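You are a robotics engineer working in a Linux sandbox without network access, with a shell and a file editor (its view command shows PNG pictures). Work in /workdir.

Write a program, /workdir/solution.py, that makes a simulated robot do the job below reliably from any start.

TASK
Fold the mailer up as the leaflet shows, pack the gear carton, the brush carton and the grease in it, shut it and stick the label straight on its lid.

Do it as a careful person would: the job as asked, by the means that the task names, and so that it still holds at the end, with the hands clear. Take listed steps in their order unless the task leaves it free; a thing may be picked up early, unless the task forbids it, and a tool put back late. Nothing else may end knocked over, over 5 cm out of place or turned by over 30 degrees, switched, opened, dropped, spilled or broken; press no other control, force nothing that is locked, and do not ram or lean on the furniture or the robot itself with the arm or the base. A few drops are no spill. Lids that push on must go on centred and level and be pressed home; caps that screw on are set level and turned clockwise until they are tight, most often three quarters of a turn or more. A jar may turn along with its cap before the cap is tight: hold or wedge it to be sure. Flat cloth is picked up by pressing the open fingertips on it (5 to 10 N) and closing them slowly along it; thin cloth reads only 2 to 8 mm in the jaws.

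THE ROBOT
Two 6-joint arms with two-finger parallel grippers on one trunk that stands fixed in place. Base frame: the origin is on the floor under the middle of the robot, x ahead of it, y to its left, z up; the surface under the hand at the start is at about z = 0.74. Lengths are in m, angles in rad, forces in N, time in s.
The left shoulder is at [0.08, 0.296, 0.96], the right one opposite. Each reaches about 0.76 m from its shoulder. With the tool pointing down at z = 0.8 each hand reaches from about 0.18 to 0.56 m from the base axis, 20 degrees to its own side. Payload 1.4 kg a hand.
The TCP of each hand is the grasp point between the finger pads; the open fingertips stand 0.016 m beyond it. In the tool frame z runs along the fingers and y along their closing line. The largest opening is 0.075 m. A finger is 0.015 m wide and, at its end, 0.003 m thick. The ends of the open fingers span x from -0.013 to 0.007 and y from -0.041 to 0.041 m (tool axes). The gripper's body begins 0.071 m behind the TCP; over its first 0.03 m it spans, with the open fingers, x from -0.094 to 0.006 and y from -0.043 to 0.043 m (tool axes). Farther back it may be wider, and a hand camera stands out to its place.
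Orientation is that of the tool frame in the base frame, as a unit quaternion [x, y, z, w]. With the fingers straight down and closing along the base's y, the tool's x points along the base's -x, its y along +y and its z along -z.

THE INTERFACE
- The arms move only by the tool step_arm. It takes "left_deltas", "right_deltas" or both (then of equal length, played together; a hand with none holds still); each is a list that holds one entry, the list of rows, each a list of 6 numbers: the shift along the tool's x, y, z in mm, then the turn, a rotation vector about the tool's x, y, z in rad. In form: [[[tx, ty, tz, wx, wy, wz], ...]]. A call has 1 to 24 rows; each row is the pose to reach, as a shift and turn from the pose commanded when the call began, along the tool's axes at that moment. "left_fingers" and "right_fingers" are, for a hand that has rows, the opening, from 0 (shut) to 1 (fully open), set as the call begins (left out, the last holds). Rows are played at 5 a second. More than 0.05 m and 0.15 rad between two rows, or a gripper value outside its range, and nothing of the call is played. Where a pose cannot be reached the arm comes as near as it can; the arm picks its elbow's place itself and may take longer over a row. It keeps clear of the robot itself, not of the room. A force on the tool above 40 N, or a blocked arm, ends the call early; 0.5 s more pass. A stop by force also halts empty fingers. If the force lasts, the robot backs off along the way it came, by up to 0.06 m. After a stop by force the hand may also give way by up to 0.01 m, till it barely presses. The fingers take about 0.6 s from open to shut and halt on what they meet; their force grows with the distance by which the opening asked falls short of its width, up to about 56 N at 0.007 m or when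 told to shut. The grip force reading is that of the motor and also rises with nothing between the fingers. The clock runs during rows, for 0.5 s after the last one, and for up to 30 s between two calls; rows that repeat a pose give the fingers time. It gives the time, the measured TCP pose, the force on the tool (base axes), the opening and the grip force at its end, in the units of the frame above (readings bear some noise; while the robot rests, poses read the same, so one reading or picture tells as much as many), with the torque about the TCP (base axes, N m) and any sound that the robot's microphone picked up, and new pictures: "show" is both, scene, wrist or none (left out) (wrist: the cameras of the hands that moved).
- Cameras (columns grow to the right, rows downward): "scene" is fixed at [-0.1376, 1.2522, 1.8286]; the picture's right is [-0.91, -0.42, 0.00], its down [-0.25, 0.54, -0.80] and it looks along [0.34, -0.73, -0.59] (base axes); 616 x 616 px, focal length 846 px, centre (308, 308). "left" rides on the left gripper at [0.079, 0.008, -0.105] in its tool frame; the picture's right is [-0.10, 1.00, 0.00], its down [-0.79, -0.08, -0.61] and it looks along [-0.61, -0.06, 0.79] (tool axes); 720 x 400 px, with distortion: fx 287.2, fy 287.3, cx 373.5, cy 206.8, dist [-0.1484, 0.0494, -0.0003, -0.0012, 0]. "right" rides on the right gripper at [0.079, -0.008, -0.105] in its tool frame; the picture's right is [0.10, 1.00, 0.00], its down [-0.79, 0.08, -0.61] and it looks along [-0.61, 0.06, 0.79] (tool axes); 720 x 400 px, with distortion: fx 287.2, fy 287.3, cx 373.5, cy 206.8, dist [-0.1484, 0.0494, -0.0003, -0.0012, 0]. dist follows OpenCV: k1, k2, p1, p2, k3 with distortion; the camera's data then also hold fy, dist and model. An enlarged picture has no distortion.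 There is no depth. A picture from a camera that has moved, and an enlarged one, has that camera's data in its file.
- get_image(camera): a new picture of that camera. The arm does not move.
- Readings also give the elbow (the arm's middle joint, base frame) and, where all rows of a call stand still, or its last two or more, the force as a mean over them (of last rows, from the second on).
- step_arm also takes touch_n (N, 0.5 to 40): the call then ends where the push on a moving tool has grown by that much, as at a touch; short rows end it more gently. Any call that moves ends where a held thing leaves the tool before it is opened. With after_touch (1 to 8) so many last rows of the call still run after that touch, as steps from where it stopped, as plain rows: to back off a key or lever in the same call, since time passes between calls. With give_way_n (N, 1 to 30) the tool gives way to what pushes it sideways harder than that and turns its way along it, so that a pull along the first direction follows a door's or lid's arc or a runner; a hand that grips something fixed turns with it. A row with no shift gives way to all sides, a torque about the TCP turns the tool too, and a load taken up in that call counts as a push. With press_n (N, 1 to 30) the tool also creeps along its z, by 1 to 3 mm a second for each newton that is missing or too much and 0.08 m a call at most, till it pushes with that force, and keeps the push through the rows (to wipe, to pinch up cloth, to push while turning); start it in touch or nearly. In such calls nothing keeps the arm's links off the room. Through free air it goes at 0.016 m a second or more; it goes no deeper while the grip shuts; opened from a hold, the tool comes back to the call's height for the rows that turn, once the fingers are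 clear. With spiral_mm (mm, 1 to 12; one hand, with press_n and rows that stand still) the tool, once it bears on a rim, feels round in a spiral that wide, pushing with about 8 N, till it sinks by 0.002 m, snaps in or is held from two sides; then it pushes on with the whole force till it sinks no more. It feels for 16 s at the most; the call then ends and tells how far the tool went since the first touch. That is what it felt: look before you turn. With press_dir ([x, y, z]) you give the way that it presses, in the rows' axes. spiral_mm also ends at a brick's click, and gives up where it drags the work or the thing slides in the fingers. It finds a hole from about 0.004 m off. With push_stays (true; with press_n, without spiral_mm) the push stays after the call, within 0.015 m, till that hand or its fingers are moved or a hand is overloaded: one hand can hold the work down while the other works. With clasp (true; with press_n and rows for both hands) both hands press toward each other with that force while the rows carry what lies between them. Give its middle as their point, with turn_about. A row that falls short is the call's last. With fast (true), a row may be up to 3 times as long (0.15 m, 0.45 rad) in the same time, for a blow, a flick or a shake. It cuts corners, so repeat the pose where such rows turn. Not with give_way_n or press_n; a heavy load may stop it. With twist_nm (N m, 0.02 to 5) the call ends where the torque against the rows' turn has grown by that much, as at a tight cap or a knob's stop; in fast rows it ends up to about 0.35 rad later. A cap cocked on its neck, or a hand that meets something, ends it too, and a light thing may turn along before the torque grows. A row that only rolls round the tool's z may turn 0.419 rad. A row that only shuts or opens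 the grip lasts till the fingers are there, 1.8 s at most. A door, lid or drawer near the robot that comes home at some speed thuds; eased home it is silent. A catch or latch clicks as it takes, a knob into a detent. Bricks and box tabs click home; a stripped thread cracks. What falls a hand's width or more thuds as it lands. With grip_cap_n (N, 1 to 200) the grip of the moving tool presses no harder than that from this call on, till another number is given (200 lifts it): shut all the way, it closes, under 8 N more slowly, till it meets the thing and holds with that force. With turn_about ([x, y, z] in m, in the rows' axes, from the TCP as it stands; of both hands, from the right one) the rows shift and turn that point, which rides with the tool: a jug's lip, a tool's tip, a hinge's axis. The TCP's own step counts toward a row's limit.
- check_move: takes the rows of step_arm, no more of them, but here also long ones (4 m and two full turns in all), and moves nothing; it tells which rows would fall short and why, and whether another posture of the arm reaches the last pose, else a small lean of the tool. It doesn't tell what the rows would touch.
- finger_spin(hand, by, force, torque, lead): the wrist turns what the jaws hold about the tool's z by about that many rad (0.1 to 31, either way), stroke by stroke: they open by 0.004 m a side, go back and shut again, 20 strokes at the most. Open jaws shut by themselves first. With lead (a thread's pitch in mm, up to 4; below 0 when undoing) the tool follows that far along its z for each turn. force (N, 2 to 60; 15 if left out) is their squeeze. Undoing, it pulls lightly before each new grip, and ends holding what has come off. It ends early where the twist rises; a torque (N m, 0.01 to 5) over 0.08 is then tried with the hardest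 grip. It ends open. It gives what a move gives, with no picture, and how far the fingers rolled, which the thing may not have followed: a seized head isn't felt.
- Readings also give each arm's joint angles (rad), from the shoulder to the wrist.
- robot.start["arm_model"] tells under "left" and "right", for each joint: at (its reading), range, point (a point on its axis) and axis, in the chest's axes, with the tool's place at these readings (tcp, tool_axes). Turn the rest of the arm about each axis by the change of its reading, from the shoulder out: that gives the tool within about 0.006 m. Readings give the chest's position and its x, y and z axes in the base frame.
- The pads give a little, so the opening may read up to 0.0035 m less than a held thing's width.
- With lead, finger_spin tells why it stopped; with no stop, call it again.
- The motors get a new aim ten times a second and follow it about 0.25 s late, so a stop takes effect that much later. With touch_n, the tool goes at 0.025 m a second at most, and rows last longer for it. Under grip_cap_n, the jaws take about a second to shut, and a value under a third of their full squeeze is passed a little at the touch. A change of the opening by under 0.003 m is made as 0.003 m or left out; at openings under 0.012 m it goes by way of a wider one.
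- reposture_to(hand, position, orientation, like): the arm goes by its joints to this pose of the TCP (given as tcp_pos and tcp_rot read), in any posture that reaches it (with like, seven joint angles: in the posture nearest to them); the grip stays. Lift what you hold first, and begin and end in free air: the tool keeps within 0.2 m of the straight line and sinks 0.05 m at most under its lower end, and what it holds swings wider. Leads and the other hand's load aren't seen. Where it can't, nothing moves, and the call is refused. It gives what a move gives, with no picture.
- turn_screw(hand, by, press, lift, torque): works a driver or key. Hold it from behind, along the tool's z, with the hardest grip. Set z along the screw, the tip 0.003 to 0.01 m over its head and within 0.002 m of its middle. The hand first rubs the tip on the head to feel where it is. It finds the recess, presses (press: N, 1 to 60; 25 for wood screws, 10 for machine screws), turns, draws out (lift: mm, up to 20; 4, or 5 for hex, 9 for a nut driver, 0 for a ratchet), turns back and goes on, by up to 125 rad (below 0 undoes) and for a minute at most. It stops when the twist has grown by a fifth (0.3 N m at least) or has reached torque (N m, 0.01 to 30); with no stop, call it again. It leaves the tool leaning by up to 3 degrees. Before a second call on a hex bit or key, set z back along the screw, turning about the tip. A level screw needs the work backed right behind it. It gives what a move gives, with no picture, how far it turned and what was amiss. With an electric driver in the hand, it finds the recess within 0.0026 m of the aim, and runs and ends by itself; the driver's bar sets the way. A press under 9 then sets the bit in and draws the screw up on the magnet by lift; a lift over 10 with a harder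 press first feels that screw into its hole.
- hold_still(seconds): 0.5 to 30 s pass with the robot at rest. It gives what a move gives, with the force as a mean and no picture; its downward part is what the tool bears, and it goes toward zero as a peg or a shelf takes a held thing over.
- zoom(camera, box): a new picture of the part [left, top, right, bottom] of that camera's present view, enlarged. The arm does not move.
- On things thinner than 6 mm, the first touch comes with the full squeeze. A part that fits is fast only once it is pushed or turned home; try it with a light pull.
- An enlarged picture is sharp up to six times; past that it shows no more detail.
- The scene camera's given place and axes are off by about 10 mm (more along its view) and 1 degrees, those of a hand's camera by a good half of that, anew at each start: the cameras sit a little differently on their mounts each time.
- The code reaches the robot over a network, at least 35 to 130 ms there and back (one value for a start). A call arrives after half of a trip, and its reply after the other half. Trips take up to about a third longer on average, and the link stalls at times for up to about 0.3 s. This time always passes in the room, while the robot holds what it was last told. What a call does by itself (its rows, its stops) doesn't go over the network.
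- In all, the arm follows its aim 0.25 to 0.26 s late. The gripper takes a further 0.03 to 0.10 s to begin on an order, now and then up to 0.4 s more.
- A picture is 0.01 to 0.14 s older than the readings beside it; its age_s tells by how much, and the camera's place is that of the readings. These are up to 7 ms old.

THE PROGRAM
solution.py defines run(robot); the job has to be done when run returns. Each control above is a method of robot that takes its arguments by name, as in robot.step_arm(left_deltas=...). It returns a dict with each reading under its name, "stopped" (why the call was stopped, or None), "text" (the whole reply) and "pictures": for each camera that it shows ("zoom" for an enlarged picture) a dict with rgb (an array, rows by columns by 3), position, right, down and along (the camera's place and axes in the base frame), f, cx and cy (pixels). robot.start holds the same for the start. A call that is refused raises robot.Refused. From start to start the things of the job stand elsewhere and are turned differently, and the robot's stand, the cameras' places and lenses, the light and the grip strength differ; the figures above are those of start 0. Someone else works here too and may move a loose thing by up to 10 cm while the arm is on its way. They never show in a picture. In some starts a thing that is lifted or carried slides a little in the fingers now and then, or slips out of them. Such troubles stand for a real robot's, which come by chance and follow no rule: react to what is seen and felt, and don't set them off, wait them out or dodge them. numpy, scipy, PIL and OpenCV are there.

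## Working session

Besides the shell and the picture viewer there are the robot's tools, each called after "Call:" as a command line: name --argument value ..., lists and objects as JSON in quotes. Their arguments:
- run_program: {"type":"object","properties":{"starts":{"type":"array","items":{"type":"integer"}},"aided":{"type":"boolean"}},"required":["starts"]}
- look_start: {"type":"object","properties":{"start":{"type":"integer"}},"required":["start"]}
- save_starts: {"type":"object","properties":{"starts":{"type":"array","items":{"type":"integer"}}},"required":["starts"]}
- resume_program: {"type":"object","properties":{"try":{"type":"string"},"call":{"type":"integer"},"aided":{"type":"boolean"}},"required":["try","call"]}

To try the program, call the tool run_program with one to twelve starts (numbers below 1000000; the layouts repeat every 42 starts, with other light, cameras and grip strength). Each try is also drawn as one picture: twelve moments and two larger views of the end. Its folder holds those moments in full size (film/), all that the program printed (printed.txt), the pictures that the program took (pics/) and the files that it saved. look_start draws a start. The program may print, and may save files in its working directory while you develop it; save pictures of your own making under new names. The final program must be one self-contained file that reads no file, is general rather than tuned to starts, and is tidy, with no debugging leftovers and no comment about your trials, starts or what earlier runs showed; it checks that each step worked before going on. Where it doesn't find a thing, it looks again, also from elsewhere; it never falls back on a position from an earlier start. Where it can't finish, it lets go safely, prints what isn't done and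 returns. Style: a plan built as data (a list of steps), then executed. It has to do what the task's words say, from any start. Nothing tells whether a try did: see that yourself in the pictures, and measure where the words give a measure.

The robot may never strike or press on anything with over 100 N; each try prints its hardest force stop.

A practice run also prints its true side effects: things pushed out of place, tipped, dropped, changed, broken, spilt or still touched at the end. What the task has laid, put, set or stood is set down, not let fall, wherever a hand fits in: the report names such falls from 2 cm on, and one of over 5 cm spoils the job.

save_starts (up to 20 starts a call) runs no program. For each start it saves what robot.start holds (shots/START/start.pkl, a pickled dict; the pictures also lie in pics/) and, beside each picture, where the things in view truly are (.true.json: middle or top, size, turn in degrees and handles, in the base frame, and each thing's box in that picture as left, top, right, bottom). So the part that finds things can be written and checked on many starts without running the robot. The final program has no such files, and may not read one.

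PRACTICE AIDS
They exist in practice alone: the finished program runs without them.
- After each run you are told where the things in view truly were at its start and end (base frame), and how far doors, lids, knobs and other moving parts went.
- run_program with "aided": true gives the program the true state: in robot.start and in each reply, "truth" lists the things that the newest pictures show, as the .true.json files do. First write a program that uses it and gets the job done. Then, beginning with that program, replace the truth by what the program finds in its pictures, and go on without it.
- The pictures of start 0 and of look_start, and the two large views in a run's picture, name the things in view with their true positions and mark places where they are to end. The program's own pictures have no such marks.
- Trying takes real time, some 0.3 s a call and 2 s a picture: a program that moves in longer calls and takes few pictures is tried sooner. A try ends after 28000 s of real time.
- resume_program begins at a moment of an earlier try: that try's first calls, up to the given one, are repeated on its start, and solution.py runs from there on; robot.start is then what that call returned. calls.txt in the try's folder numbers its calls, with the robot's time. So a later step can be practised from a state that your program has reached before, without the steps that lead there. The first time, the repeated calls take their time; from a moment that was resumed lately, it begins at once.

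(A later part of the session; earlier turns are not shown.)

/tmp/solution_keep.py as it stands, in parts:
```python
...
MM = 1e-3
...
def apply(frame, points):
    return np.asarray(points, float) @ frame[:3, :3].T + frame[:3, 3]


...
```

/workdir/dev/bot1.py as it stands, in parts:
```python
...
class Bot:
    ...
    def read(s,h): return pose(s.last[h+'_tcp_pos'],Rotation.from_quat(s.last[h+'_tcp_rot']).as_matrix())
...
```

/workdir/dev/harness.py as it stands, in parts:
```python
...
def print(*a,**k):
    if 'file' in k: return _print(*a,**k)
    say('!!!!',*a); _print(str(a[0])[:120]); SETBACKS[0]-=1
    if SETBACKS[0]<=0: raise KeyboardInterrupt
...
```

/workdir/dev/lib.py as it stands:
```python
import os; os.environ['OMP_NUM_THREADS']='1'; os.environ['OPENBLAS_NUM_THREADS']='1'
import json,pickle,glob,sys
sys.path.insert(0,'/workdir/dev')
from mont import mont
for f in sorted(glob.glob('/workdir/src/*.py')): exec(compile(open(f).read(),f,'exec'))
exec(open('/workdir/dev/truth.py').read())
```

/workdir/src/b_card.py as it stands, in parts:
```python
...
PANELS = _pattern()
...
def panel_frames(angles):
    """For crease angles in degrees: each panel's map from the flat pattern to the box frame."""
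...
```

```bash
cd /workdir; ls /tmp/dry | wc -l; for i in $(ls /tmp/dry); do grep -H -E '^!!!!|Traceback' /tmp/dry/$i/log.txt; done; cat /tmp/dryout_*.txt | head -20; awk '/## roll and lock the right/,0' runs/077_start17/log.txt | head -90
```

```text
42
/tmp/dry/24/log.txt:!!!! Setback at 'pack the three items': the left hand finds no free way
/tmp/dry/29/log.txt:!!!! Setback at 'pack the three items': the left hand finds no free way
Setback at 'pack the three items': the left hand finds no free way
Setback at 'pack the three items': the left hand finds no free way
## roll and lock the right wall | call 414 t 824 pics 104 cpu 87 real 1539
  take R+1 WallPinch 414
     . 415 R [56 -59 36] m[-3 -1 1] F[-1 -0 -0] w2.6  box[0.5 -0.7 -0.0]
     . 416 R [55 -60 36] m[-2 1 1] F[-0 -0 0] w27.6  box[0.6 -1.1 -0.2]
     . 417 R [54 -60 115] m[-1 1 2] F[0 0 1] w27.6  box[0.5 -1.1 0.1]
   measure [421, 422] [391 19 -15] moved[1.0 -1.2 0.1] 0.5s sc 224 ag 0.83 err[0.4 -0.1 0.1] 
     . 423 L [-52 -56 68] m[0 -0 -1] F[0 -0 -0] w31.9  box[-0.4 0.1 -0.1]
     . 424 L [-52 -58 37] m[0 1 -0] F[0 0 -0] w31.9  box[-0.4 0.1 -0.1]
     . 425 L [-53 -58 37] m[1 1 0] F[0 0 0] w2.6  box[-1.2 -1.5 0.4]
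     . 426 L [-53 -58 37] m[1 1 0] F[0 -0 -8] w2.6  box[-1.2 -1.5 0.4]
  carry to [406 186 23] 426
     . 427 L [-173 -108 37] m[1 3 -0] F[0 1 -1] w2.6  box[-166.4 -32.9 38.4]
     . 428 L [-54 -59 37] m[2 2 0] F[0 0 -9] w2.6  box[-2.9 -3.1 0.3]
   measure [431, 432, 433] [402 187 24] moved[-1.5 -3.4 0.4] 0.2s sc 287 ag 0.85 err[1.4 -0.3 0.1] 
   route 9.4s from [402 187 24]
        roll and lock the right wall   R+1 WallPinch [402 167 31] 16 ['R+1 WallPinch 2']
        pack the three items           L-1 - [462 87 61] 19 ['R+1 WallPinch 5']
        turn in the lid's right wing   R+1 TuckPinch [382 -13 9] 35 ['R+1 WallPinch 8']
  carry to [402 167 31] 433
     . 436 L [-27 -68 37] m[2 1 -0] F[1 0 -1] w2.6  box[15.6 -5.7 7.8]
     . 437 L [-53 -54 37] m[2 1 0] F[1 0 -9] w2.6  box[-2.4 2.7 0.3]
   measure [440, 441, 442] [403 170 31] moved[-2.3 2.1 0.3] 0.2s sc 253 ag 0.84 err[0.0 -0.5 -0.0] 
  do raise_side_moves  R+1 WallPinch try 0 442
     . 445 R [233 -27 54] m[1 1 3] F[1 -1 1] w0.0 back=88 box[-0.0 0.5 0.0]
     . 446 L [-50 -30 79] m[2 0 1] F[-0 -0 1] w2.6 front=91 box[1.6 6.6 0.1] tilt 23
     . 447 R [198 -28 3] m[0 2 4] F[0 0 0] w0.0  box[1.7 7.7 0.1] tilt 23
     . 448 L [-52 -50 39] m[3 -5 0] F[1 -1 -1] w2.6 ri=4 rt=5 ro=8 box[-3.8 8.5 1.9] tilt 1
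     . 448 R [202 -14 11] m[3 4 1] F[-0 1 1] w0.0  box[-3.8 8.5 1.9] tilt 1
     . 449 L [-53 -51 37] m[5 -3 0] F[1 -1 -9] w2.6  box[-4.7 7.6 2.0] tilt 1
     . 450 R [87 -11 94] m[0 1 4] F[-0 -1 1] w0.0 rfe=90 ro=89 box[-4.7 7.6 2.0]
     . 452 R [200 -11 111] m[2 1 2] F[0 0 0] w0.0 ri=1 rt=1 box[-4.4 7.4 1.7]
   measure [455, 456, 457] [407 177 33] moved[-4.1 7.3 1.7] 0.4s sc 292 ag 0.84 err[0.3 -0.2 -0.0] ro=47(90)
  do lock_side_moves  R+1 WallPinch try 0 457
     . 460 R [198 -12 43] m[2 2 2] F[0 -0 1] w51.6 ro=47 box[-0.3 0.2 0.1]
     . 461 R [119 -12 85] m[2 2 3] F[0 -1 1] w51.6 ro=90 box[-0.1 0.4 -0.2]
     . 462 R [94 -11 81] m[-2 8 5] F[-2 1 -2] w51.6 rt=42 ri=12 box[-0.1 0.4 -0.2]
     . 463 R [85 -9 55] m[-5 5 4] F[-0 1 -2] w51.6 rt=99 ri=10 rbe=90 box[-0.1 0.4 -0.2]
     . 464 R [81 -5 47] m[-4 1 -3] F[0 1 -3] w47.8 ri=19 box[-0.1 0.4 -0.2]
     . 465 R [75 -4 31] m[3 1 -0] F[0 -0 -2] w41.8 ri=35 box[-0.1 0.4 -0.2]
     . 466 R [78 -4 21] m[3 0 -1] F[0 0 -3] w36.0 ri=48 box[-0.1 0.4 -0.2]
     . 467 R [82 -4 21] m[1 1 1] F[0 -1 -0] w26.2 ri=59 box[-0.1 0.4 -0.2]
   !! 468 stopped in row 3 (right hand): the held thing left the tool; the commanded pose is now the
     . 470 R [88 -9 18] m[-1 5 4] F[0 1 -1] w18.7 ri=109 rt=70 box[0.7 -0.4 -0.4]
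     . 471 R [90 -5 20] m[-1 1 2] F[-0 -0 0] w13.9  box[0.7 -0.4 -0.4]
     . 472 R [91 -5 20] m[-1 1 2] F[0 -0 -1] w8.9 ri=111 box[0.7 -0.4 -0.4]
     . 473 R [90 -6 20] m[1 2 2] F[0 -0 0] w24.0 ri=96 rt=72 box[0.7 -0.4 -0.4]
     . 474 R [91 -7 72] m[-1 4 4] F[0 1 0] w24.0 ri=62 rt=56 ro=52 rbe=86 box[1.0 -0.9 -0.6] tilt 1
     . 475 R [87 4 73] m[1 1 0] F[0 1 -0] w3.8  box[0.9 -1.1 -0.8] tilt 1
     . 479 R [86 4 67] m[1 1 -1] F[0 0 -0] w3.8  box[1.1 -1.2 -0.9] tilt 1
     . 480 R [85 5 65] m[2 -0 1] F[0 -1 -5] w3.8  box[1.1 -1.2 -0.9]
     . 481 R [85 4 64] m[3 0 2] F[0 -0 -10] w3.8 ri=66 box[1.1 -1.2 -0.9]
   !! 482 stopped in row 4 (right hand): the arm was blocked; the commanded pose is now the measured
!!!! Setback at 'roll and lock the right wall': stopped in row 4 (right hand): the arm was blocked; the commanded pose is now the measured one
  let go 482
     . 488 L [-50 -58 36] m[4 -3 1] F[1 -0 -1] w2.6  box[2.1 -1.6 -1.2]
     . 489 L [-51 -57 36] m[4 -3 1] F[1 -0 -1] w27.6  box[2.0 -1.9 -1.4]
     . 490 L [-47 -62 116] m[1 2 1] F[-0 0 1] w27.6  box[2.0 -1.9 -1.4]
   measure [492, 493] [407 174 32] moved[2.7 -1.5 -1.3] 0.5s sc 245 ag 0.83 err[0.6 0.4 0.1] ro=52(52) rt=52(54) ri=65(64)
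  take R+1 WallPinch 493
   measure [495, 496] [408 174 32] moved[0.0 0.5 0.1] 0.1s sc 263 ag 0.85 err[0.7 1.0 0.2] rbe=85(89)
     . 497 L [-52 -60 65] m[-0 3 2] F[-0 0 1] w31.9  box[-0.7 -1.0 -0.2]
     . 498 L [-54 -61 36] m[2 4 1] F[-0 0 1] w31.9  box[-0.7 -1.0 -0.2]
     . 499 L [-54 -60 36] m[2 3 1] F[0 0 0] w2.6  box[-0.8 -3.6 0.4]
     . 500 L [-54 -60 36] m[2 3 1] F[0 0 -8] w2.6  box[-0.8 -3.6 0.4]
   measure [503, 504, 505] [403 172 32] moved[-0.3 -5.1 -0.0] 0.2s sc 269 ag 0.84 err[0.1 -0.9 -0.0] 
  do lock_side_moves  R+1 WallPinch try 0 505
     . 507 R [97 -19 30] m[-1 16 9] F[-0 2 -1] w73.9 ri=64 box[-0.1 0.9 0.0]
     . 508 R [56 -18 42] m[0 15 8] F[-1 2 -0] w74.2 ro=90 rbe=90 box[-0.1 0.9 0.0]
     . 509 R [67 -17 41] m[-3 13 10] F[-0 1 0] w60.2 ro=86 box[-0.2 1.1 -0.1]
     . 510 R [80 -21 32] m[-3 18 12] F[1 2 -2] w47.3 ri=82 rt=57 box[-0.2 1.1 -0.1]
     . 511 R [77 -20 21] m[0 16 9] F[1 2 -3] w42.2 rt=65 box[-0.2 1.1 -0.1]
     . 512 R [79 -15 16] m[2 11 3] F[0 3 -4] w36.5 rt=70 box[-0.2 1.1 -0.1]
     . 513 R [82 -14 16] m[1 10 5] F[0 1 -1] w27.4 ri=87 ro=88 rt=74 box[-0.1 0.9 0.0]
     . 514 R [86 -14 16] m[1 10 5] F[0 2 -2] w17.5 ri=96 box[-0.1 0.9 0.0]
   !! 515 stopped in row 2 (right hand): the held thing left the tool; the commanded pose is now the
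     . 517 R [89 -12 17] m[0 8 5] F[0 1 -0] w14.2 ri=103 rt=71 box[-0.7 1.9 0.2]
     . 518 R [91 -11 17] m[-1 7 5] F[-0 1 -2] w8.6 ro=90 ri=110 box[-0.8 2.2 0.4]
     . 519 R [91 -4 21] m[-1 0 1] F[-0 -0 0] w23.5  box[-0.8 2.2 0.4]
     . 520 R [90 -4 75] m[0 0 1] F[0 -0 0] w23.5  box[-0.8 2.2 0.4]
     . 521 R [88 5 75] m[-0 -1 -2] F[-0 0 -0] w3.1  box[-0.8 2.2 0.4]
     . 525 R [87 4 67] m[0 0 -1] F[0 0 -0] w3.1  box[-0.8 2.2 0.4]
     . 526 R [87 4 65] m[1 1 1] F[0 -0 -6] w3.1  box[-0.8 2.2 0.4]
     . 527 R [86 4 65] m[1 1 1] F[0 -0 -11] w3.1  box[-0.8 2.2 0.4]
   !! 528 stopped in row 4 (right hand): the arm was blocked; the commanded pose is now the measured
!!!! Setback at 'roll and lock the right wall': stopped in row 4 (right hand): the arm was blocked; the commanded pose is now the measured one
  let go 528
     . 533 L [-54 -52 36] m[2 1 1] F[0 0 -0] w2.6 ri=64 rt=56 box[-0.6 3.0 0.4]
     . 534 L [-54 -52 36] m[2 1 1] F[0 0 0] w27.6  box[-0.6 3.0 0.4]
     . 535 L [-53 -52 116] m[1 1 1] F[-0 -0 1] w27.6  box[-0.6 3.0 0.4]
   measure [537, 538] [405 173 32] moved[-0.5 2.5 0.4] 0.5s sc 245 ag 0.87 err[0.5 -0.7 0.5] ro=52(52) rt=54(56) ri=65(64)
```

```bash
cd /workdir; awk '/## roll and lock the right/,0' runs/077_start15/log.txt | head -120 | tail -85
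```

```text
        roll and lock the right wall   R+1 WallPinch [365 196 32] 26 ['R+1 WallPinch 2']
        pack the three items           L-1 - [405 116 62] 20 ['R+1 WallPinch 5']
        turn in the lid's right wing   R+1 TuckPinch [365 -4 10] 39 ['R+1 WallPinch 8']
  take R+1 WallPinch 470
   measure [472, 473] [384 216 40] moved[0.3 -0.5 -0.1] 0.1s sc 126 ag 0.76 err[0.9 -1.2 0.2] rfe=95(90) ro=47(89)
     . 474 L [-55 -60 66] m[3 4 1] F[1 0 -1] w32.0  box[-0.9 1.2 -0.2]
     . 475 L [-56 -60 36] m[4 4 1] F[1 0 -1] w32.0  box[-0.9 1.2 -0.1]
     . 476 L [-57 -61 35] m[5 4 2] F[1 0 -1] w2.6  box[-0.4 -2.7 0.1]
     . 477 L [-56 -60 35] m[4 3 2] F[1 0 -9] w2.6  box[-0.4 -2.7 0.1]
  carry to [365 196 32] 477
     . 480 L [-62 -82 35] m[6 5 2] F[1 0 -2] w2.6  box[0.2 -32.5 -7.9]
     . 481 L [-57 -62 35] m[5 5 2] F[1 0 -10] w2.6  box[-1.3 -5.1 -0.4]
   measure [484, 485, 486] [360 193 32] moved[0.3 -5.4 -0.2] 0.2s sc 131 ag 0.71 err[1.4 -0.4 0.1] rfe=95(90) ro=47(89)
  do lock_side_moves  R+1 WallPinch try 0 486
     . 488 R [200 -15 41] m[0 5 4] F[-0 0 1] w52.2 ro=46 box[-1.1 0.3 -0.0]
     . 489 R [119 -12 85] m[2 2 4] F[-1 0 1] w52.2 ro=89 box[-1.1 0.3 -0.0]
     . 490 R [91 -11 79] m[1 8 7] F[-1 1 -1] w52.2 rt=46 ri=13 box[-1.1 0.3 -0.0]
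     . 491 R [86 -11 54] m[-6 8 5] F[-0 1 -3] w52.2 rt=99 rbe=90 box[-1.1 0.3 -0.0]
     . 492 R [78 -5 44] m[-1 1 1] F[1 -0 -2] w48.2 ri=20 box[-1.1 0.3 -0.0]
     . 493 R [74 -6 29] m[4 2 2] F[1 -0 -2] w42.2 ri=35 box[-1.1 0.3 -0.0]
     . 494 R [77 -7 17] m[4 3 3] F[1 -0 -2] w36.3 ri=50 box[-1.1 0.3 -0.0]
     . 495 R [82 -7 16] m[1 4 6] F[1 -1 1] w25.8 ri=62 box[-1.1 0.3 -0.0]
   !! 496 stopped in row 3 (right hand): the held thing left the tool; the commanded pose is now the
     . 498 R [88 -8 18] m[-1 4 4] F[-0 0 -1] w19.0 ri=109 rt=69 box[-0.3 0.4 -0.4]
     . 499 R [90 -6 19] m[-0 2 3] F[0 -1 1] w14.1  box[-0.3 0.4 -0.4]
     . 500 R [90 -10 15] m[0 6 7] F[0 -0 -1] w8.6  box[-0.3 0.4 -0.4]
     . 501 R [91 -9 17] m[-0 5 5] F[0 0 1] w23.7  box[-0.3 0.4 -0.4]
     . 502 R [90 -5 74] m[1 1 2] F[0 0 0] w23.7  box[-0.3 0.4 -0.4]
     . 503 R [87 4 74] m[1 1 -1] F[0 0 -0] w3.2  box[-0.3 0.4 -0.4]
     . 506 R [86 3 65] m[1 2 1] F[0 0 -0] w3.2  box[-0.3 0.4 -0.4]
     . 507 R [87 3 65] m[1 2 1] F[0 0 -6] w3.2  box[-0.3 0.4 -0.4]
     . 508 R [86 3 65] m[1 2 1] F[0 0 -11] w3.2  box[-0.3 0.4 -0.4]
   !! 509 stopped in row 4 (right hand): the arm was blocked; the commanded pose is now the measured
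!!!! Setback at 'roll and lock the right wall': stopped in row 4 (right hand): the arm was blocked; the commanded pose is now the measured one
  let go 509
     . 514 L [-56 -54 35] m[3 2 2] F[1 0 -0] w2.6  box[0.8 2.5 -0.2]
     . 515 L [-53 -51 36] m[1 -1 1] F[0 -0 0] w27.5  box[0.8 2.5 -0.2]
     . 516 L [-54 -51 116] m[2 -0 1] F[0 -0 0] w27.5  box[0.8 2.3 -0.4]
   measure [518, 519] [363 193 32] moved[1.5 1.9 -0.4] 0.5s sc 140 ag 0.76 err[0.5 -0.6 0.1] rfe=95(90) ro=91(90) rt=57(70) ri=70(108)
  take R+1 WallPinch 519
   measure [521, 522] [363 193 32] moved[0.4 -0.2 0.1] 0.3s sc 122 ag 0.73 err[1.1 -0.6 0.1] rfe=95(90) rt=56(70) ri=68(108)
     . 523 L [-55 -59 65] m[3 3 2] F[0 0 1] w32.0  box[-1.1 0.8 0.1]
     . 524 L [-54 -58 35] m[2 2 2] F[-0 -0 2] w32.0  box[-1.1 0.8 0.1]
     . 525 L [-54 -57 35] m[2 1 2] F[-1 -0 3] w2.6  box[-0.8 -0.6 0.1]
     . 526 L [-54 -58 35] m[2 1 2] F[-1 -0 -6] w2.6  box[-1.0 -1.4 -0.4]
   measure [528, 529, 530] [362 191 32] moved[0.5 -1.6 -0.1] 1.0s sc 139 ag 0.73 err[1.6 -0.3 0.1] rfe=96(90) rt=57(70) ri=69(108)
  do lock_side_moves  R+1 WallPinch try 0 530
     . 532 R [62 -14 43] m[-1 10 7] F[0 1 0] w73.8 ri=107 box[-1.5 0.4 0.0]
     . 533 R [55 -13 45] m[2 9 6] F[-1 1 0] w73.9  box[-1.5 0.4 0.0]
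     . 534 R [69 -12 42] m[-5 8 8] F[-0 1 1] w60.0 ri=64 rt=57 ro=83 box[-1.5 0.4 0.0]
     . 535 R [80 -14 34] m[-3 11 10] F[1 1 -1] w48.2 ri=82 rt=55 box[-1.5 0.4 0.0]
     . 536 R [78 -18 20] m[-0 14 11] F[0 1 -2] w42.1 ro=87 rt=67 box[-1.5 0.4 0.0]
     . 537 R [78 -14 15] m[2 11 4] F[0 2 -4] w36.2 rt=70 box[-1.5 0.4 0.0]
     . 538 R [82 -13 14] m[1 9 8] F[1 1 -0] w26.2 ri=88 rt=75 box[-1.5 0.4 0.0]
     . 539 R [86 -13 14] m[1 9 8] F[1 1 -0] w17.6 ri=96 ro=90 box[-1.5 0.4 0.0]
   !! 540 stopped in row 2 (right hand): the held thing left the tool; the commanded pose is now the
     . 542 R [90 -4 22] m[-0 0 0] F[0 0 -0] w14.1 ri=108 rt=70 box[-2.1 -0.7 -0.2]
     . 543 R [90 -4 22] m[1 0 -0] F[0 1 -2] w8.6 ri=110 box[-1.9 -0.8 -0.4]
     . 544 R [93 -5 21] m[-3 1 1] F[-0 -0 0] w23.7 ri=107 box[-2.1 -0.7 -0.2]
     . 545 R [93 -5 76] m[-2 1 -0] F[-0 0 -0] w23.7  box[-2.1 -0.7 -0.2]
     . 546 R [89 6 75] m[-2 -1 -1] F[-0 0 -0] w3.4  box[-2.1 -0.7 -0.2]
     . 550 R [88 6 67] m[-1 -1 -1] F[-0 0 -0] w3.4  box[-2.1 -0.7 -0.2]
     . 551 R [88 5 66] m[-0 -0 -0] F[0 -0 -6] w3.4  box[-2.1 -0.7 -0.2]
     . 552 R [88 5 65] m[-0 0 0] F[0 -0 -11] w3.4  box[-2.1 -0.7 -0.2]
   !! 553 stopped in row 4 (right hand): the arm was blocked; the commanded pose is now the measured
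!!!! Setback at 'roll and lock the right wall': stopped in row 4 (right hand): the arm was blocked; the commanded pose is now the measured one
  let go 553
     . 558 L [-56 -57 37] m[3 2 0] F[1 0 -3] w2.6  box[-2.2 -1.8 -0.5]
     . 559 L [-56 -57 36] m[4 2 1] F[1 0 -2] w27.5  box[-2.5 -1.5 -0.2]
     . 560 L [-55 -55 115] m[2 -0 2] F[-0 -0 1] w27.5  box[-2.4 -1.7 -0.4]
   measure [562, 563] [360 192 32] moved[-1.3 -1.3 -0.2] 1.1s sc 124 ag 0.73 err[1.1 0.4 0.2] rfe=96(90) ro=91(90) rt=57(70) ri=70(106)
  take R+1 WallPinch 563
   measure [565, 566] [360 192 32] moved[-0.2 -0.1 -0.0] 0.3s sc 130 ag 0.74 err[0.8 0.2 0.2] rfe=96(90) rt=57(70) ri=70(106)
     . 567 L [-54 -57 64] m[2 1 3] F[-1 -0 3] w32.0  box[-1.0 -0.1 0.0]
     . 568 L [-54 -58 35] m[2 2 2] F[-1 -0 2] w32.0  box[-1.0 -0.1 0.0]
     . 569 L [-55 -59 34] m[3 2 3] F[-1 -0 4] w2.6  box[-0.7 -1.5 0.0]
     . 570 L [-55 -59 34] m[3 2 3] F[-1 -0 -6] w2.6  box[-0.4 -2.3 -0.6]
   measure [572, 573, 574] [358 190 31] moved[0.8 -2.8 -0.2] 0.7s sc 173 ag 0.76 err[1.3 -0.7 0.2] rfe=96(90) rt=57(70) ri=70(106)
  do lock_side_moves  R+1 WallPinch try 0 574
     . 576 R [65 -15 43] m[-3 12 8] F[-0 2 -0] w74.1 ri=106 box[-1.3 0.6 -0.2]
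     . 577 R [56 -15 43] m[1 11 7] F[-1 2 -0] w74.2  box[-1.3 0.6 -0.2]
     . 578 R [70 -13 41] m[-6 9 9] F[-0 1 1] w60.2 ri=65 rt=58 ro=84 box[-1.6 0.8 -0.2]
     . 579 R [82 -18 31] m[-5 14 13] F[1 0 -0] w47.7 ri=86 ro=86 box[-1.3 0.6 -0.2]
     . 580 R [81 -19 21] m[-3 15 10] F[0 2 -3] w41.8 ri=84 rt=67 box[-1.3 0.6 -0.2]
     . 581 R [79 -14 15] m[1 10 4] F[1 2 -3] w35.8 ro=88 rt=70 box[-1.3 0.6 -0.2]
```

```bash
cd /workdir; for s in 13 38 14 21 29 34; do echo "=== $s"; awk '/do lock_side/{p=1} /measure/{if(p)print; p=0} /^##/{p=0} p' runs/077_start$s/log.txt | cut -c1-110 | sed 's/box\[.*//' ; done | head -230
```

```text
=== 13
  do lock_side_moves  L-1 WallPinch try 0 391
     . 393 L [-200 -12 46] m[0 2 -0] F[0 -0 -0] w52.1  
     . 394 L [-122 -10 88] m[1 0 0] F[1 0 -1] w52.0 lo=89 
     . 395 L [-93 -9 83] m[1 5 3] F[1 1 -2] w51.8 li=13 lt=41 lo=90 
     . 396 L [-86 -8 55] m[6 4 4] F[0 -0 -1] w52.0 lt=98 li=10 
     . 397 L [-78 -3 45] m[1 -1 -1] F[-1 -0 -2] w48.1 li=20 
     . 398 L [-75 -2 34] m[-3 -2 -3] F[-0 0 -4] w42.2 li=32 
     . 399 L [-78 -2 20] m[-3 -2 -1] F[-1 -1 -2] w36.2 li=48 
     . 400 L [-82 -3 21] m[-1 -1 1] F[-0 -2 1] w26.5 li=59 lfe=92 
   !! 401 stopped in row 3 (left hand): the held thing left the tool; the commanded pose is now the 
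     . 403 L [-86 -3 22] m[-1 -0 0] F[-0 0 -1] w17.9 li=90 lt=78 
     . 404 L [-88 -3 22] m[-1 -1 -0] F[-0 0 0] w14.3 li=101 lt=71 
     . 405 L [-91 -3 22] m[0 -1 -0] F[-0 -0 -2] w8.8 li=111 lfe=90 lt=69 
     . 406 L [-91 -4 21] m[1 0 1] F[-0 -0 1] w23.8  
     . 407 L [-91 -4 75] m[0 0 0] F[-0 1 -0] w23.8 li=109 
     . 408 L [-87 5 74] m[-0 -0 -1] F[0 1 -1] w3.6  
     . 409 L [-88 4 66] m[1 1 -0] F[0 0 -1] w3.6  
     . 410 L [-88 4 65] m[0 1 1] F[-0 0 -6] w3.6  
     . 411 L [-87 3 65] m[-1 2 1] F[-0 0 -11] w3.6  
     . 412 L [-87 3 64] m[-1 2 2] F[-0 0 -16] w3.6  
     . 413 L [-88 4 114] m[0 0 1] F[-0 -0 1] w3.6  
   measure [415, 416, 417] [397 37 -6] moved[-1.2 0.7 0.3] 1.3s sc 249 ag 0.80 err[-0.9 0.3 -0.3] lo=89(90) lt
  do lock_side_moves  L-1 WallPinch try 1 417
     . 419 L [-91 -4 72] m[1 1 -0] F[0 0 -1] w36.0  
     . 420 L [-91 -5 21] m[0 1 1] F[0 -0 0] w36.0  
     . 421 L [-90 -8 18] m[3 5 3] F[0 0 -1] w19.0  
     . 422 L [-91 -7 19] m[2 3 2] F[0 0 0] w14.0  
     . 423 L [-91 -6 19] m[0 3 3] F[-0 -0 -1] w8.6 li=106 lt=74 
     . 424 L [-91 -6 21] m[0 2 1] F[-0 0 0] w23.8 li=103 lt=76 
     . 425 L [-90 -5 76] m[-1 1 -0] F[-0 1 -1] w23.8  
     . 426 L [-88 3 73] m[1 2 1] F[-0 0 -0] w3.4  
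     . 429 L [-88 2 65] m[0 3 1] F[0 1 -1] w3.4 lt=78 li=101 
   >> 430 heard: click, click
     . 430 L [-87 2 64] m[-0 3 1] F[-0 1 -6] w3.4 lt=80 li=99 
     . 431 L [-87 4 115] m[-1 0 1] F[-0 0 0] w3.4  
   measure [433, 434, 435] [396 37 -6] moved[0.6 -0.6 0.1] 0.8s sc 305 ag 0.86 err[0.2 -0.4 -0.0] lo=89(90) lt
  do lock_side_moves  R+1 WallPinch try 0 470
     . 472 R [197 -12 44] m[2 2 2] F[0 1 1] w52.1 ro=46 
     . 473 R [119 -11 86] m[2 1 2] F[-0 0 1] w52.0 ro=89 
     . 474 R [93 -9 83] m[-1 6 3] F[-2 2 -3] w51.8 rt=39 ri=13 
     . 475 R [85 -9 55] m[-5 5 4] F[-0 0 -2] w52.0 rt=99 ri=11 
     . 476 R [79 -3 47] m[-2 -1 -3] F[1 0 -3] w48.1 ri=19 
     . 477 R [73 -4 32] m[5 0 -1] F[0 -0 -3] w42.2 ri=34 
     . 478 R [77 -4 20] m[3 0 -1] F[0 -0 -2] w34.3 ri=50 
     . 479 R [81 -4 20] m[2 0 2] F[0 -1 0] w25.4 ri=61 
   !! 480 stopped in row 3 (right hand): the held thing left the tool; the commanded pose is now the
   >> 480 heard: click, click
     . 482 R [88 -8 17] m[-1 4 5] F[0 -0 -0] w19.4 ri=99 rfe=90 rt=80 
     . 483 R [90 -7 16] m[1 4 5] F[0 -1 2] w24.4  
     . 484 R [90 -4 74] m[0 1 2] F[0 -0 1] w24.4  
     . 485 R [87 4 114] m[0 1 2] F[0 -0 0] w24.4  
   measure [487, 488, 489] [393 146 33] moved[1.9 -2.0 -1.2] 0.5s sc 200 ag 0.78 err[0.6 -0.4 -0.2] rfe=94(90)
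=== 38
  do lock_side_moves  L-1 WallPinch try 0 328
     . 330 L [-198 -11 44] m[-1 1 2] F[-1 -1 1] w51.8  
     . 331 L [-120 -10 89] m[-1 -0 -0] F[0 -1 1] w51.8 lo=88 
     . 332 L [-92 -8 84] m[0 5 2] F[1 1 -2] w51.8 li=13 lt=38 lo=90 lbe=91 
     . 333 L [-84 -8 56] m[4 4 3] F[-0 0 -2] w51.8 lt=93 li=10 
     . 334 L [-79 -4 44] m[2 1 0] F[-1 0 -2] w47.9 lt=98 li=23 lo=89 
     . 335 L [-75 -3 32] m[-3 -1 -1] F[-0 0 -3] w42.0 li=35 
     . 336 L [-77 -3 19] m[-4 -1 -0] F[-1 -0 -2] w36.1 li=49 
     . 337 L [-82 -3 20] m[-1 -0 2] F[-0 -1 1] w26.3 li=60 
   !! 338 stopped in row 3 (left hand): the held thing left the tool; the commanded pose is now the 
     . 340 L [-85 -5 21] m[-2 1 1] F[-0 -0 -1] w19.3 li=91 lfe=89 lt=77 
     . 341 L [-88 -4 22] m[-1 0 0] F[-1 -0 1] w13.4 li=104 lfe=91 lt=70 
     . 342 L [-90 -4 21] m[-0 0 1] F[-0 -0 -1] w8.7 li=110 
     . 343 L [-92 -5 20] m[2 2 2] F[-0 -0 1] w23.8  
     . 344 L [-91 -4 75] m[1 0 1] F[-0 -0 1] w23.8  
     . 345 L [-87 5 73] m[-0 -0 1] F[-0 -0 0] w3.4  
     . 346 L [-88 5 66] m[1 0 -0] F[0 0 -0] w3.4  
     . 347 L [-87 2 64] m[-0 3 2] F[-0 0 -5] w3.4  
     . 348 L [-88 2 63] m[0 3 3] F[-0 0 -10] w3.4  
   >> 349 left hand out of reach, approached as far as the arm can: row 2 (row 2: the arm would meet the robot
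     . 349 L [-88 1 62] m[-0 3 4] F[-1 -0 -12] w3.4  
     . 350 L [-91 -1 111] m[4 6 4] F[0 1 0] w3.4  
   measure [352, 353, 354] [362 -10 -5] moved[-0.3 -0.5 0.5] 1.0s sc 220 ag 0.82 err[0.6 0.1 0.2] lfe=94(90) l
  do lock_side_moves  L-1 WallPinch try 1 354
     . 356 L [-67 -12 45] m[4 8 6] F[0 1 1] w74.2 li=108 
     . 357 L [-58 -10 46] m[1 7 5] F[1 1 1] w74.2  
     . 358 L [-72 -10 44] m[8 7 6] F[1 0 1] w60.5 li=64 lt=56 lo=83 lbe=88 
     . 359 L [-82 -13 38] m[5 9 7] F[-1 0 -1] w48.4 lfe=89 li=83 lt=53 
     . 360 L [-84 -17 20] m[6 13 11] F[-0 0 1] w42.6 lo=88 lt=68 
     . 361 L [-82 -14 15] m[2 10 5] F[-0 2 -3] w35.6 li=85 lt=72 
     . 362 L [-85 -14 15] m[2 10 7] F[-1 1 1] w26.6 li=89 lt=74 
     . 363 L [-87 -13 15] m[0 10 7] F[-1 -0 1] w18.8 li=94 lt=76 
     . 364 L [-90 -13 15] m[0 10 7] F[-1 0 2] w12.9 lo=90 li=106 lt=70 
     . 365 L [-91 -13 15] m[1 10 7] F[-1 0 0] w9.0 lt=74 
     . 366 L [-95 -12 16] m[4 8 6] F[-0 1 1] w23.8 li=104 
     . 367 L [-95 -10 70] m[4 6 6] F[-0 -0 2] w23.8 lt=76 
     . 368 L [-91 -1 68] m[4 6 6] F[-0 0 1] w3.9  
   >> 372 heard: click, click
     . 372 L [-90 -0 64] m[3 5 2] F[0 2 -1] w3.9 lt=81 li=98 
     . 373 L [-90 -0 109] m[3 5 6] F[0 0 1] w3.9  
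   measure [375, 376, 377] [362 -10 -5] moved[0.2 -0.0 -0.1] 1.4s sc 218 ag 0.83 err[1.6 0.3 -0.1] lfe=94(90) 
  do lock_side_moves  R+1 WallPinch try 0 418
     . 420 R [197 -18 34] m[4 8 10] F[1 -1 2] w51.5 ro=46 
     . 421 R [118 -10 86] m[2 -0 2] F[-1 -0 1] w51.5 ro=90 
     . 422 R [93 -9 82] m[-1 5 4] F[-2 -0 -1] w51.5 ri=13 rt=39 
     . 423 R [86 -9 54] m[-6 5 4] F[-1 -0 -1] w51.5 rt=98 ri=10 
     . 424 R [83 -4 48] m[-6 0 -4] F[0 1 -4] w48.4 ri=18 
     . 425 R [75 -1 34] m[3 -2 -3] F[0 0 -3] w42.6 ri=30 rt=100 
     . 426 R [79 -3 22] m[2 -1 -2] F[0 -0 -3] w35.6 ri=47 
     . 427 R [82 -3 21] m[1 -1 1] F[-0 -1 -0] w25.8 ri=59 
   !! 428 stopped in row 3 (right hand): the held thing left the tool; the commanded pose is now the
     . 430 R [88 -7 19] m[-1 4 2] F[-0 0 -1] w18.8 ri=108 rt=70 
     . 431 R [90 -7 19] m[-1 3 3] F[-0 0 0] w14.0  
     . 432 R [93 -7 19] m[-2 3 3] F[-0 1 -2] w8.7 rt=73 
     . 433 R [92 -5 20] m[-1 1 2] F[-0 0 0] w23.5 ri=102 rt=77 
     . 434 R [92 -5 73] m[-1 2 2] F[0 -0 0] w23.5  
     . 435 R [88 5 74] m[-1 -0 -0] F[0 0 -0] w3.4  
     . 438 R [88 4 66] m[-1 1 -0] F[-0 0 -0] w3.4  
   >> 439 heard: click, click
     . 439 R [89 3 64] m[-1 2 2] F[-0 -0 -6] w3.4 rt=80 ri=99 front=90 
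     . 440 R [89 4 114] m[-2 1 2] F[-0 0 0] w3.4  
   measure [442, 443, 444] [398 123 35] moved[2.5 -2.8 -1.2] 0.7s sc 183 ag 0.81 err[1.9 -0.9 0.2] ro=90(90) r
=== 14
  do lock_side_moves  L-1 WallPinch try 0 385
     . 387 L [-198 -12 46] m[-1 2 -1] F[0 1 -1] w51.5  
     . 388 L [-120 -11 89] m[-1 1 -1] F[1 1 -2] w51.5 lo=89 
     . 389 L [-92 -8 84] m[-0 5 2] F[2 2 -4] w51.4 li=13 lt=41 lbe=91 
     . 390 L [-83 -6 57] m[3 2 1] F[0 0 -2] w51.5 lt=93 li=10 
     . 391 L [-78 -3 44] m[1 -0 -0] F[-1 -0 -2] w48.5 lt=99 li=21 
     . 392 L [-75 -4 30] m[-3 0 0] F[-1 -0 -2] w41.6 li=35 
     . 393 L [-78 -5 19] m[-2 2 1] F[-1 0 -3] w36.2 li=51 lbe=90 
     . 394 L [-82 -6 19] m[-1 2 3] F[-0 -2 3] w25.8 li=61 
   !! 395 stopped in row 3 (left hand): the held thing left the tool; the commanded pose is now the 
     . 397 L [-86 -7 20] m[-1 3 2] F[-0 0 -1] w19.3 lfe=90 li=108 lt=70 
     . 398 L [-90 -7 20] m[0 3 1] F[-0 1 -1] w12.6 li=106 
     . 399 L [-91 -7 20] m[1 3 1] F[0 1 -3] w8.6 li=110 
     . 400 L [-91 -4 22] m[1 0 -0] F[-0 1 -1] w23.8  
     . 401 L [-91 -3 77] m[0 -1 -1] F[-0 0 -0] w23.8  
     . 402 L [-87 5 74] m[-0 -0 0] F[0 -0 0] w3.4  
     . 403 L [-88 5 66] m[0 -0 -1] F[0 0 -1] w3.4  
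     . 404 L [-87 5 66] m[-1 0 -0] F[-0 0 -6] w3.4  
     . 405 L [-87 4 66] m[-0 1 0] F[-0 -0 -11] w3.4  
   >> 406 left hand out of reach, approached as far as the arm can: row 1 (row 1: the arm would meet the robot
     . 406 L [-86 4 65] m[-1 1 1] F[-0 -0 -11] w3.4  
     . 407 L [-87 -2 111] m[-0 6 5] F[-0 1 0] w3.4  
   measure [409, 410, 411] [375 217 1] moved[-2.7 -0.4 0.4] 0.6s sc 280 ag 0.85 err[1.2 -1.0 0.1] lo=91(90) lt
  do lock_side_moves  L-1 WallPinch try 1 411
     . 413 L [-90 -11 67] m[-0 7 5] F[-0 1 0] w36.0  
     . 414 L [-89 -14 16] m[-1 10 5] F[-0 2 -1] w36.0 li=108 
     . 415 L [-88 -14 16] m[1 10 6] F[-0 0 -0] w19.0  
     . 416 L [-89 -13 16] m[-0 9 6] F[-0 -1 2] w14.0  
     . 417 L [-89 -13 16] m[-2 9 6] F[-0 -0 -0] w8.6 li=110 
     . 418 L [-89 -14 16] m[-1 10 6] F[-0 -0 2] w23.6  
     . 419 L [-90 -11 71] m[-0 8 5] F[-0 0 1] w23.6  
     . 420 L [-88 -3 69] m[0 8 5] F[-0 2 -1] w3.2  
     . 423 L [-87 -0 65] m[-0 5 1] F[-0 3 -4] w3.4  
     . 424 L [-86 0 65] m[-1 4 1] F[-0 3 -10] w3.4  
     . 425 L [-86 -0 64] m[-1 5 2] F[-0 2 -14] w3.4  
   >> 426 left hand out of reach, approached as far as the arm can: row 1 (row 1: the arm would meet the robot
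     . 426 L [-86 -0 64] m[-1 5 2] F[-0 2 -14] w3.4  
     . 427 L [-88 -2 111] m[0 7 5] F[-0 2 -1] w3.2  
   measure [429, 430, 431] [375 217 1] moved[0.5 0.1 -0.1] 0.5s sc 278 ag 0.85 err[2.0 -1.0 -0.0] lo=90(90) lt
  do lock_side_moves  L-1 WallPinch try 2 431
     . 433 L [-62 -13 45] m[0 10 6] F[-0 1 0] w74.5 li=108 
     . 434 L [-56 -13 44] m[-1 10 6] F[1 1 1] w74.6  
     . 435 L [-67 -13 44] m[3 10 7] F[0 0 2] w59.8 li=65 lt=56 lo=87 
     . 436 L [-78 -18 35] m[1 14 9] F[-1 1 -1] w47.8 li=77 lt=59 lo=85 
     . 437 L [-76 -20 21] m[-2 16 10] F[-1 2 -2] w41.8 li=80 lo=87 lt=66 
     . 438 L [-78 -14 15] m[-3 10 4] F[-1 3 -6] w35.8 li=83 lt=71 
     . 439 L [-82 -14 15] m[-1 10 6] F[-0 0 0] w26.9 li=87 lo=88 lt=74 
     . 440 L [-86 -14 15] m[-1 10 7] F[-0 -0 1] w19.0 li=92 lt=78 
     . 441 L [-88 -14 16] m[-1 10 6] F[-0 1 1] w12.6 li=106 lt=70 
     . 442 L [-90 -15 15] m[-1 11 6] F[-0 1 -1] w8.9 li=103 lt=78 
     . 443 L [-90 -14 16] m[-1 10 6] F[-0 1 -0] w23.9  
     . 444 L [-90 -11 72] m[-0 8 4] F[-0 2 -2] w23.9  
     . 445 L [-87 -5 67] m[-0 10 6] F[-0 1 0] w3.8  
   >> 449 heard: click, click
     . 449 L [-87 -1 64] m[-0 5 1] F[-0 3 -3] w3.8 lt=81 li=99 
     . 450 L [-88 -3 109] m[0 7 6] F[0 0 1] w3.8  
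   measure [452, 453, 454] [375 217 1] moved[-0.6 -0.2 0.2] 0.5s sc 306 ag 0.89 err[1.5 -0.6 -0.1] lo=90(90) l
  do lock_side_moves  R+1 WallPinch try 0 486
     . 489 R [204 -10 44] m[-3 -0 0] F[-2 1 -2] w52.2 ro=45 
     . 490 R [121 -9 90] m[-1 -1 -1] F[-1 -0 -0] w52.1 rt=3 ro=87 
     . 491 R [92 -7 86] m[-0 4 -0] F[-1 0 -2] w52.0 ri=13 rt=35 ro=90 
     . 492 R [83 -6 56] m[-3 2 2] F[-0 0 -2] w52.2 rt=92 ri=11 rbe=90 
     . 493 R [82 -4 48] m[-5 0 -4] F[0 0 -3] w48.2 rt=98 ri=20 ro=88 
     . 494 R [75 -2 31] m[3 -2 0] F[0 -0 -2] w42.2 ri=36 
     . 495 R [77 -2 22] m[3 -2 -2] F[0 -0 -3] w36.8 ri=49 
     . 496 R [81 -2 19] m[2 -2 2] F[1 -1 0] w26.9 ri=60 
   !! 497 stopped in row 3 (right hand): the held thing left the tool; the commanded pose is now the
     . 499 R [86 -4 21] m[2 0 0] F[1 -0 -0] w18.6 rfe=90 ri=91 rt=78 
   !! 500 stopped in row 2 (right hand): the held thing left the tool; the commanded pose is now the
     . 502 R [87 -4 22] m[2 1 0] F[0 0 0] w13.6 ri=102 rt=72 
     . 503 R [90 -3 22] m[1 -0 0] F[0 -0 -2] w8.9 ri=107 rt=73 
     . 504 R [92 -3 21] m[-1 -1 1] F[-0 -0 0] w23.9 ri=101 rt=78 
     . 505 R [91 -3 74] m[-0 -0 2] F[-0 0 -0] w23.9  
     . 506 R [87 5 75] m[0 -0 -1] F[-0 0 -0] w3.8  
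     . 510 R [89 4 65] m[-1 0 1] F[-0 0 -0] w3.8  
   >> 511 heard: click, click
     . 511 R [89 4 63] m[-1 0 3] F[0 0 -5] w3.8 rt=80 ri=99 
     . 512 R [88 5 114] m[-0 -0 2] F[-0 0 0] w3.8  
   measure [515, 516, 517] [370 220 1] moved[0.7 1.3 -0.7] 0.8s sc 323 ag 0.85 err[2.0 -1.2 0.0] ro=90(90) rt=
=== 21
  do lock_side_moves  L-1 WallPinch try 0 314
     . 316 L [-198 -10 48] m[-0 -0 -0] F[-0 0 0] w52.2  
     . 317 L [-119 -8 90] m[-2 -2 -2] F[0 -1 1] w52.2 lo=89 
     . 318 L [-91 -8 85] m[-1 4 1] F[1 1 -2] w52.1 li=13 lt=40 
     . 319 L [-83 -6 57] m[3 2 1] F[-0 0 -2] w52.2 lt=93 li=11 
     . 320 L [-80 -3 46] m[3 -0 -2] F[-0 1 -3] w48.3 lt=98 li=24 
     . 321 L [-74 -3 31] m[-4 -1 -0] F[-0 -0 -2] w42.4 li=38 
     . 322 L [-79 -3 20] m[-2 -1 -0] F[-0 -0 -2] w35.7 li=52 
     . 323 L [-81 -3 19] m[-2 -1 3] F[-1 -1 1] w27.0 li=60 
   !! 324 stopped in row 3 (left hand): the held thing left the tool; the commanded pose is now the 
     . 326 L [-86 -4 21] m[-1 0 1] F[-0 -0 -1] w19.2 lfe=89 li=91 lt=77 
     . 327 L [-88 -3 22] m[-2 -1 0] F[-0 -0 1] w14.4 li=101 lt=72 
     . 328 L [-90 -3 22] m[-0 -0 0] F[-0 -0 -2] w8.6 li=110 
     . 329 L [-91 -4 22] m[1 0 0] F[-0 -0 0] w23.6 li=102 lt=78 
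     . 330 L [-93 -5 73] m[2 1 3] F[0 0 0] w23.6  
     . 331 L [-89 3 73] m[1 2 1] F[0 1 -0] w3.2  
     . 333 L [-89 2 65] m[1 2 0] F[0 1 -1] w3.2 lt=80 li=99 
   >> 334 heard: click, click
     . 334 L [-88 2 65] m[0 3 1] F[-0 1 -6] w3.2  
     . 335 L [-89 4 113] m[1 1 3] F[-0 -0 1] w3.2  
   measure [337, 338, 339] [441 -68 12] moved[-0.2 0.2 0.3] 1.3s sc 297 ag 0.84 err[-0.7 -1.0 0.0] lo=89(90) l
  do lock_side_moves  R+1 WallPinch try 0 370
     . 372 R [194 -18 39] m[4 8 9] F[1 -1 2] w51.9 ro=47 
     . 373 R [119 -11 86] m[1 1 3] F[-1 -0 1] w51.9 ro=89 
     . 374 R [94 -10 82] m[-2 6 4] F[-2 0 -1] w51.7 rt=41 ri=13 
     . 375 R [86 -9 55] m[-6 5 4] F[-1 0 -2] w51.9 rt=99 ri=10 
     . 376 R [82 -3 45] m[-5 -1 -1] F[1 -0 -2] w47.9 ri=23 
     . 377 R [78 -3 31] m[0 -0 -0] F[0 -1 -2] w42.0 ri=36 
     . 378 R [79 -5 17] m[2 1 3] F[0 -1 -1] w35.9 ri=50 
     . 379 R [83 -5 16] m[0 2 5] F[0 -2 2] w26.6 ri=61 rfe=90 
   !! 380 stopped in row 3 (right hand): the held thing left the tool; the commanded pose is now the
   >> 381 heard: click, click
     . 382 R [87 -9 17] m[0 5 5] F[-0 0 -0] w18.6 ri=99 rt=80 
```

```bash
cd /workdir; cat src/b_card.py | head -90; cat > /tmp/t.py <<'E'
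exec(open('/workdir/dev/lib.py').read())
o=np.array(PANELS['right inner'][3]); print(o)
for a in ((89.8,69.7,108.5),(89.6,80.8,98.4),(90,69,111),(89.6,76,103),(89.6,78,102),(89.6,72,101),(90,77,91),(90,72,96)):
    F=panel_frames(dict(zip(('right outer','right top','right inner'),a)))['right inner']
    L=o[:,0].max()
    print(a,[(apply(F,[L*MM,0,z*MM])*1e3+[0,0,1.4]).round(2)[[0,2]].tolist() for z in (-1.4,1.4)])
E
python3 /tmp/t.py
```

```text
# ---------------------------------------------------------------- the mailer's cutting pattern
# Box frame: x to the box's right, y from its front to its back, z up, origin in the middle of the floor panel.

CARD = 2.8 * MM
HALF_LENGTH, HALF_DEPTH, WALL = 93.2, 56.5, 58.0


def _mirror(points, sx=1, sy=1):
    points = [(sx * x, sy * y) for x, y in points]
    return points if sx * sy > 0 else points[::-1]


def _symmetric(right_half):
    return right_half + _mirror(right_half, sx=-1)


def _pattern():
    """name: (parent, point on the crease, crease axis, outline), in mm, outlines anticlockwise."""
    notch = [(9.3 * np.sin(a), -113.9 + 9.3 * np.cos(a)) for a in np.linspace(0.15, np.pi / 2, 5)]
    ear = [(90, 59.4), (136.8, 59.4), (141, 63.6), (141, 96.4), (116.6, 110.3), (90, 112)]
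    outer = [(93.2, -56.5), (97.5, -57.5), (151.3, -57.5), (151.3, 57.5), (97.5, 57.5), (93.2, 56.5)]
    top = [(151.3, -53.5), (158.1, -53.2), (158.1, 53.2), (151.3, 53.5)]
    tabs = [(212.3, -50.5), (212.3, -40.2), (215.2, -38.5), (215.2, -20.5), (212.3, -18.6)]
    inner = [(158.1, -53.2)] + tabs + _mirror(tabs, sy=-1) + [(158.1, 53.2)]
    wing = [(82.2, 117.1), (89.2, 118.2), (97.9, 122), (106.3, 128.4), (114.5, 137.8), (122.6, 149.2),
            (130.5, 163.1), (130.5, 199.9), (82.2, 217.3)]
    tuck = [(77.2, 224.2), (77.2, 253.2), (75.8, 261.9), (70.8, 269.4), (63.7, 274.1), (54.5, 275.5)]
    panels = {
        "floor": (None, None, None, _symmetric([(93.2, -56.5), (93.2, 56.5)])),
        "front": ("floor", (0, -56.5), (-1, 0), _symmetric(notch + [(90, -113.9), (90, -56.5)])),
        "back": ("floor", (0, 56.5), (1, 0), _symmetric([(90, 56.5), (90, 114.5)])),
        "lid": ("back", (0, 114.5), (1, 0), _symmetric([(82.2, 114.5), (82.2, 224.2)])),
        "tuck": ("lid", (0, 224.2), (1, 0), _symmetric(tuck)),
    }
    for s, side in ((1, "right"), (-1, "left")):
        axis = (0, -s)
        panels[side + " front ear"] = ("front", (90 * s, 0), axis, _mirror(ear, s, -1))
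        panels[side + " back ear"] = ("back", (90 * s, 0), axis, _mirror(ear, s))
        panels[side + " outer"] = ("floor", (93.2 * s, 0), axis, _mirror(outer, s))
        panels[side + " top"] = (side + " outer", (151.3 * s, 0), axis, _mirror(top, s))
        panels[side + " inner"] = (side + " top", (158.1 * s, 0), axis, _mirror(inner, s))
        panels[side + " wing"] = ("lid", (82.2 * s, 0), axis, _mirror(wing, s))
    return panels


PANELS = _pattern()
CREASES = [name for name in PANELS if name != "floor"]
SLOTS = [_mirror([(83.8, 17.8), (88.3, 17.8), (88.3, 41.3), (83.8, 41.3)], sx, sy)
         for sx in (1, -1) for sy in (1, -1)]


def panel_frames(angles):
    """For crease angles in degrees: each panel's map from the flat pattern to the box frame."""
    frames = {"floor": np.eye(4)}
    for name in CREASES:
        parent, point, axis, _ = PANELS[name]
        fold = hinge(np.r_[point, 0] * MM, np.r_[axis, 0], np.radians(angles.get(name, 0.0)))
        frames[name] = frames[parent] @ fold
    return frames


def _inside(outline, points):
    """Which of these 2-D points lie within the polygon."""
    a = np.asarray(outline, float)
    b = np.roll(a, -1, 0)
    x, y = points[:, :1], points[:, 1:2]
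    rise = np.where(b[:, 1] == a[:, 1], 1e-9, b[:, 1] - a[:, 1])
    crossing = ((a[:, 1] > y) != (b[:, 1] > y)) & (x < a[:, 0] + (y - a[:, 1]) * (b[:, 0] - a[:, 0]) / rise)
    return crossing.sum(1) % 2 == 1


def _edge_samples(outline, spacing):
    """Points along a polygon and their outward normals."""
    a = np.asarray(outline, float)
    points, normals = [], []
    for p, q in zip(a, np.roll(a, -1, 0)):
        count = int(np.linalg.norm(q - p) / spacing)
        for k in range(count):
            points.append(p + (q - p) * (k + 0.5) / count)
            normals.append(unit([q[1] - p[1], p[0] - q[0]]))
    return np.reshape(points, (-1, 2)), np.reshape(normals, (-1, 2))


def _blank_rim(spacing=4.0):
    """The flat blank's free edges, slots included, on its upper face."""
    points, normals = [], []
    for *_, outline in PANELS.values():
        p, n = _edge_samples(outline, spacing)
[[158.1 -53.2]
 [212.3 -50.5]
 [212.3 -40.2]
 [215.2 -38.5]
 [215.2 -20.5]
 [212.3 -18.6]
 [212.3  18.6]
 [215.2  20.5]
 [215.2  38.5]
 [212.3  40.2]
 [212.3  50.5]
 [158.1  53.2]]
(89.8, 69.7, 108.5) [[83.64, 4.86], [86.44, 4.77]]
(89.6, 80.8, 98.4) [[84.31, 3.57], [87.1, 3.52]]
(90, 69, 111) [[85.45, 4.84], [88.25, 4.84]]
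(89.6, 76, 103) [[84.22, 4.14], [87.02, 4.07]]
(89.6, 78, 102) [[85.17, 3.87], [87.97, 3.85]]
(89.6, 72, 101) [[78.41, 5.2], [81.19, 4.84]]
(90, 77, 91) [[73.33, 5.47], [76.07, 4.89]]
(90, 72, 96) [[73.49, 6.04], [76.23, 5.46]]
```

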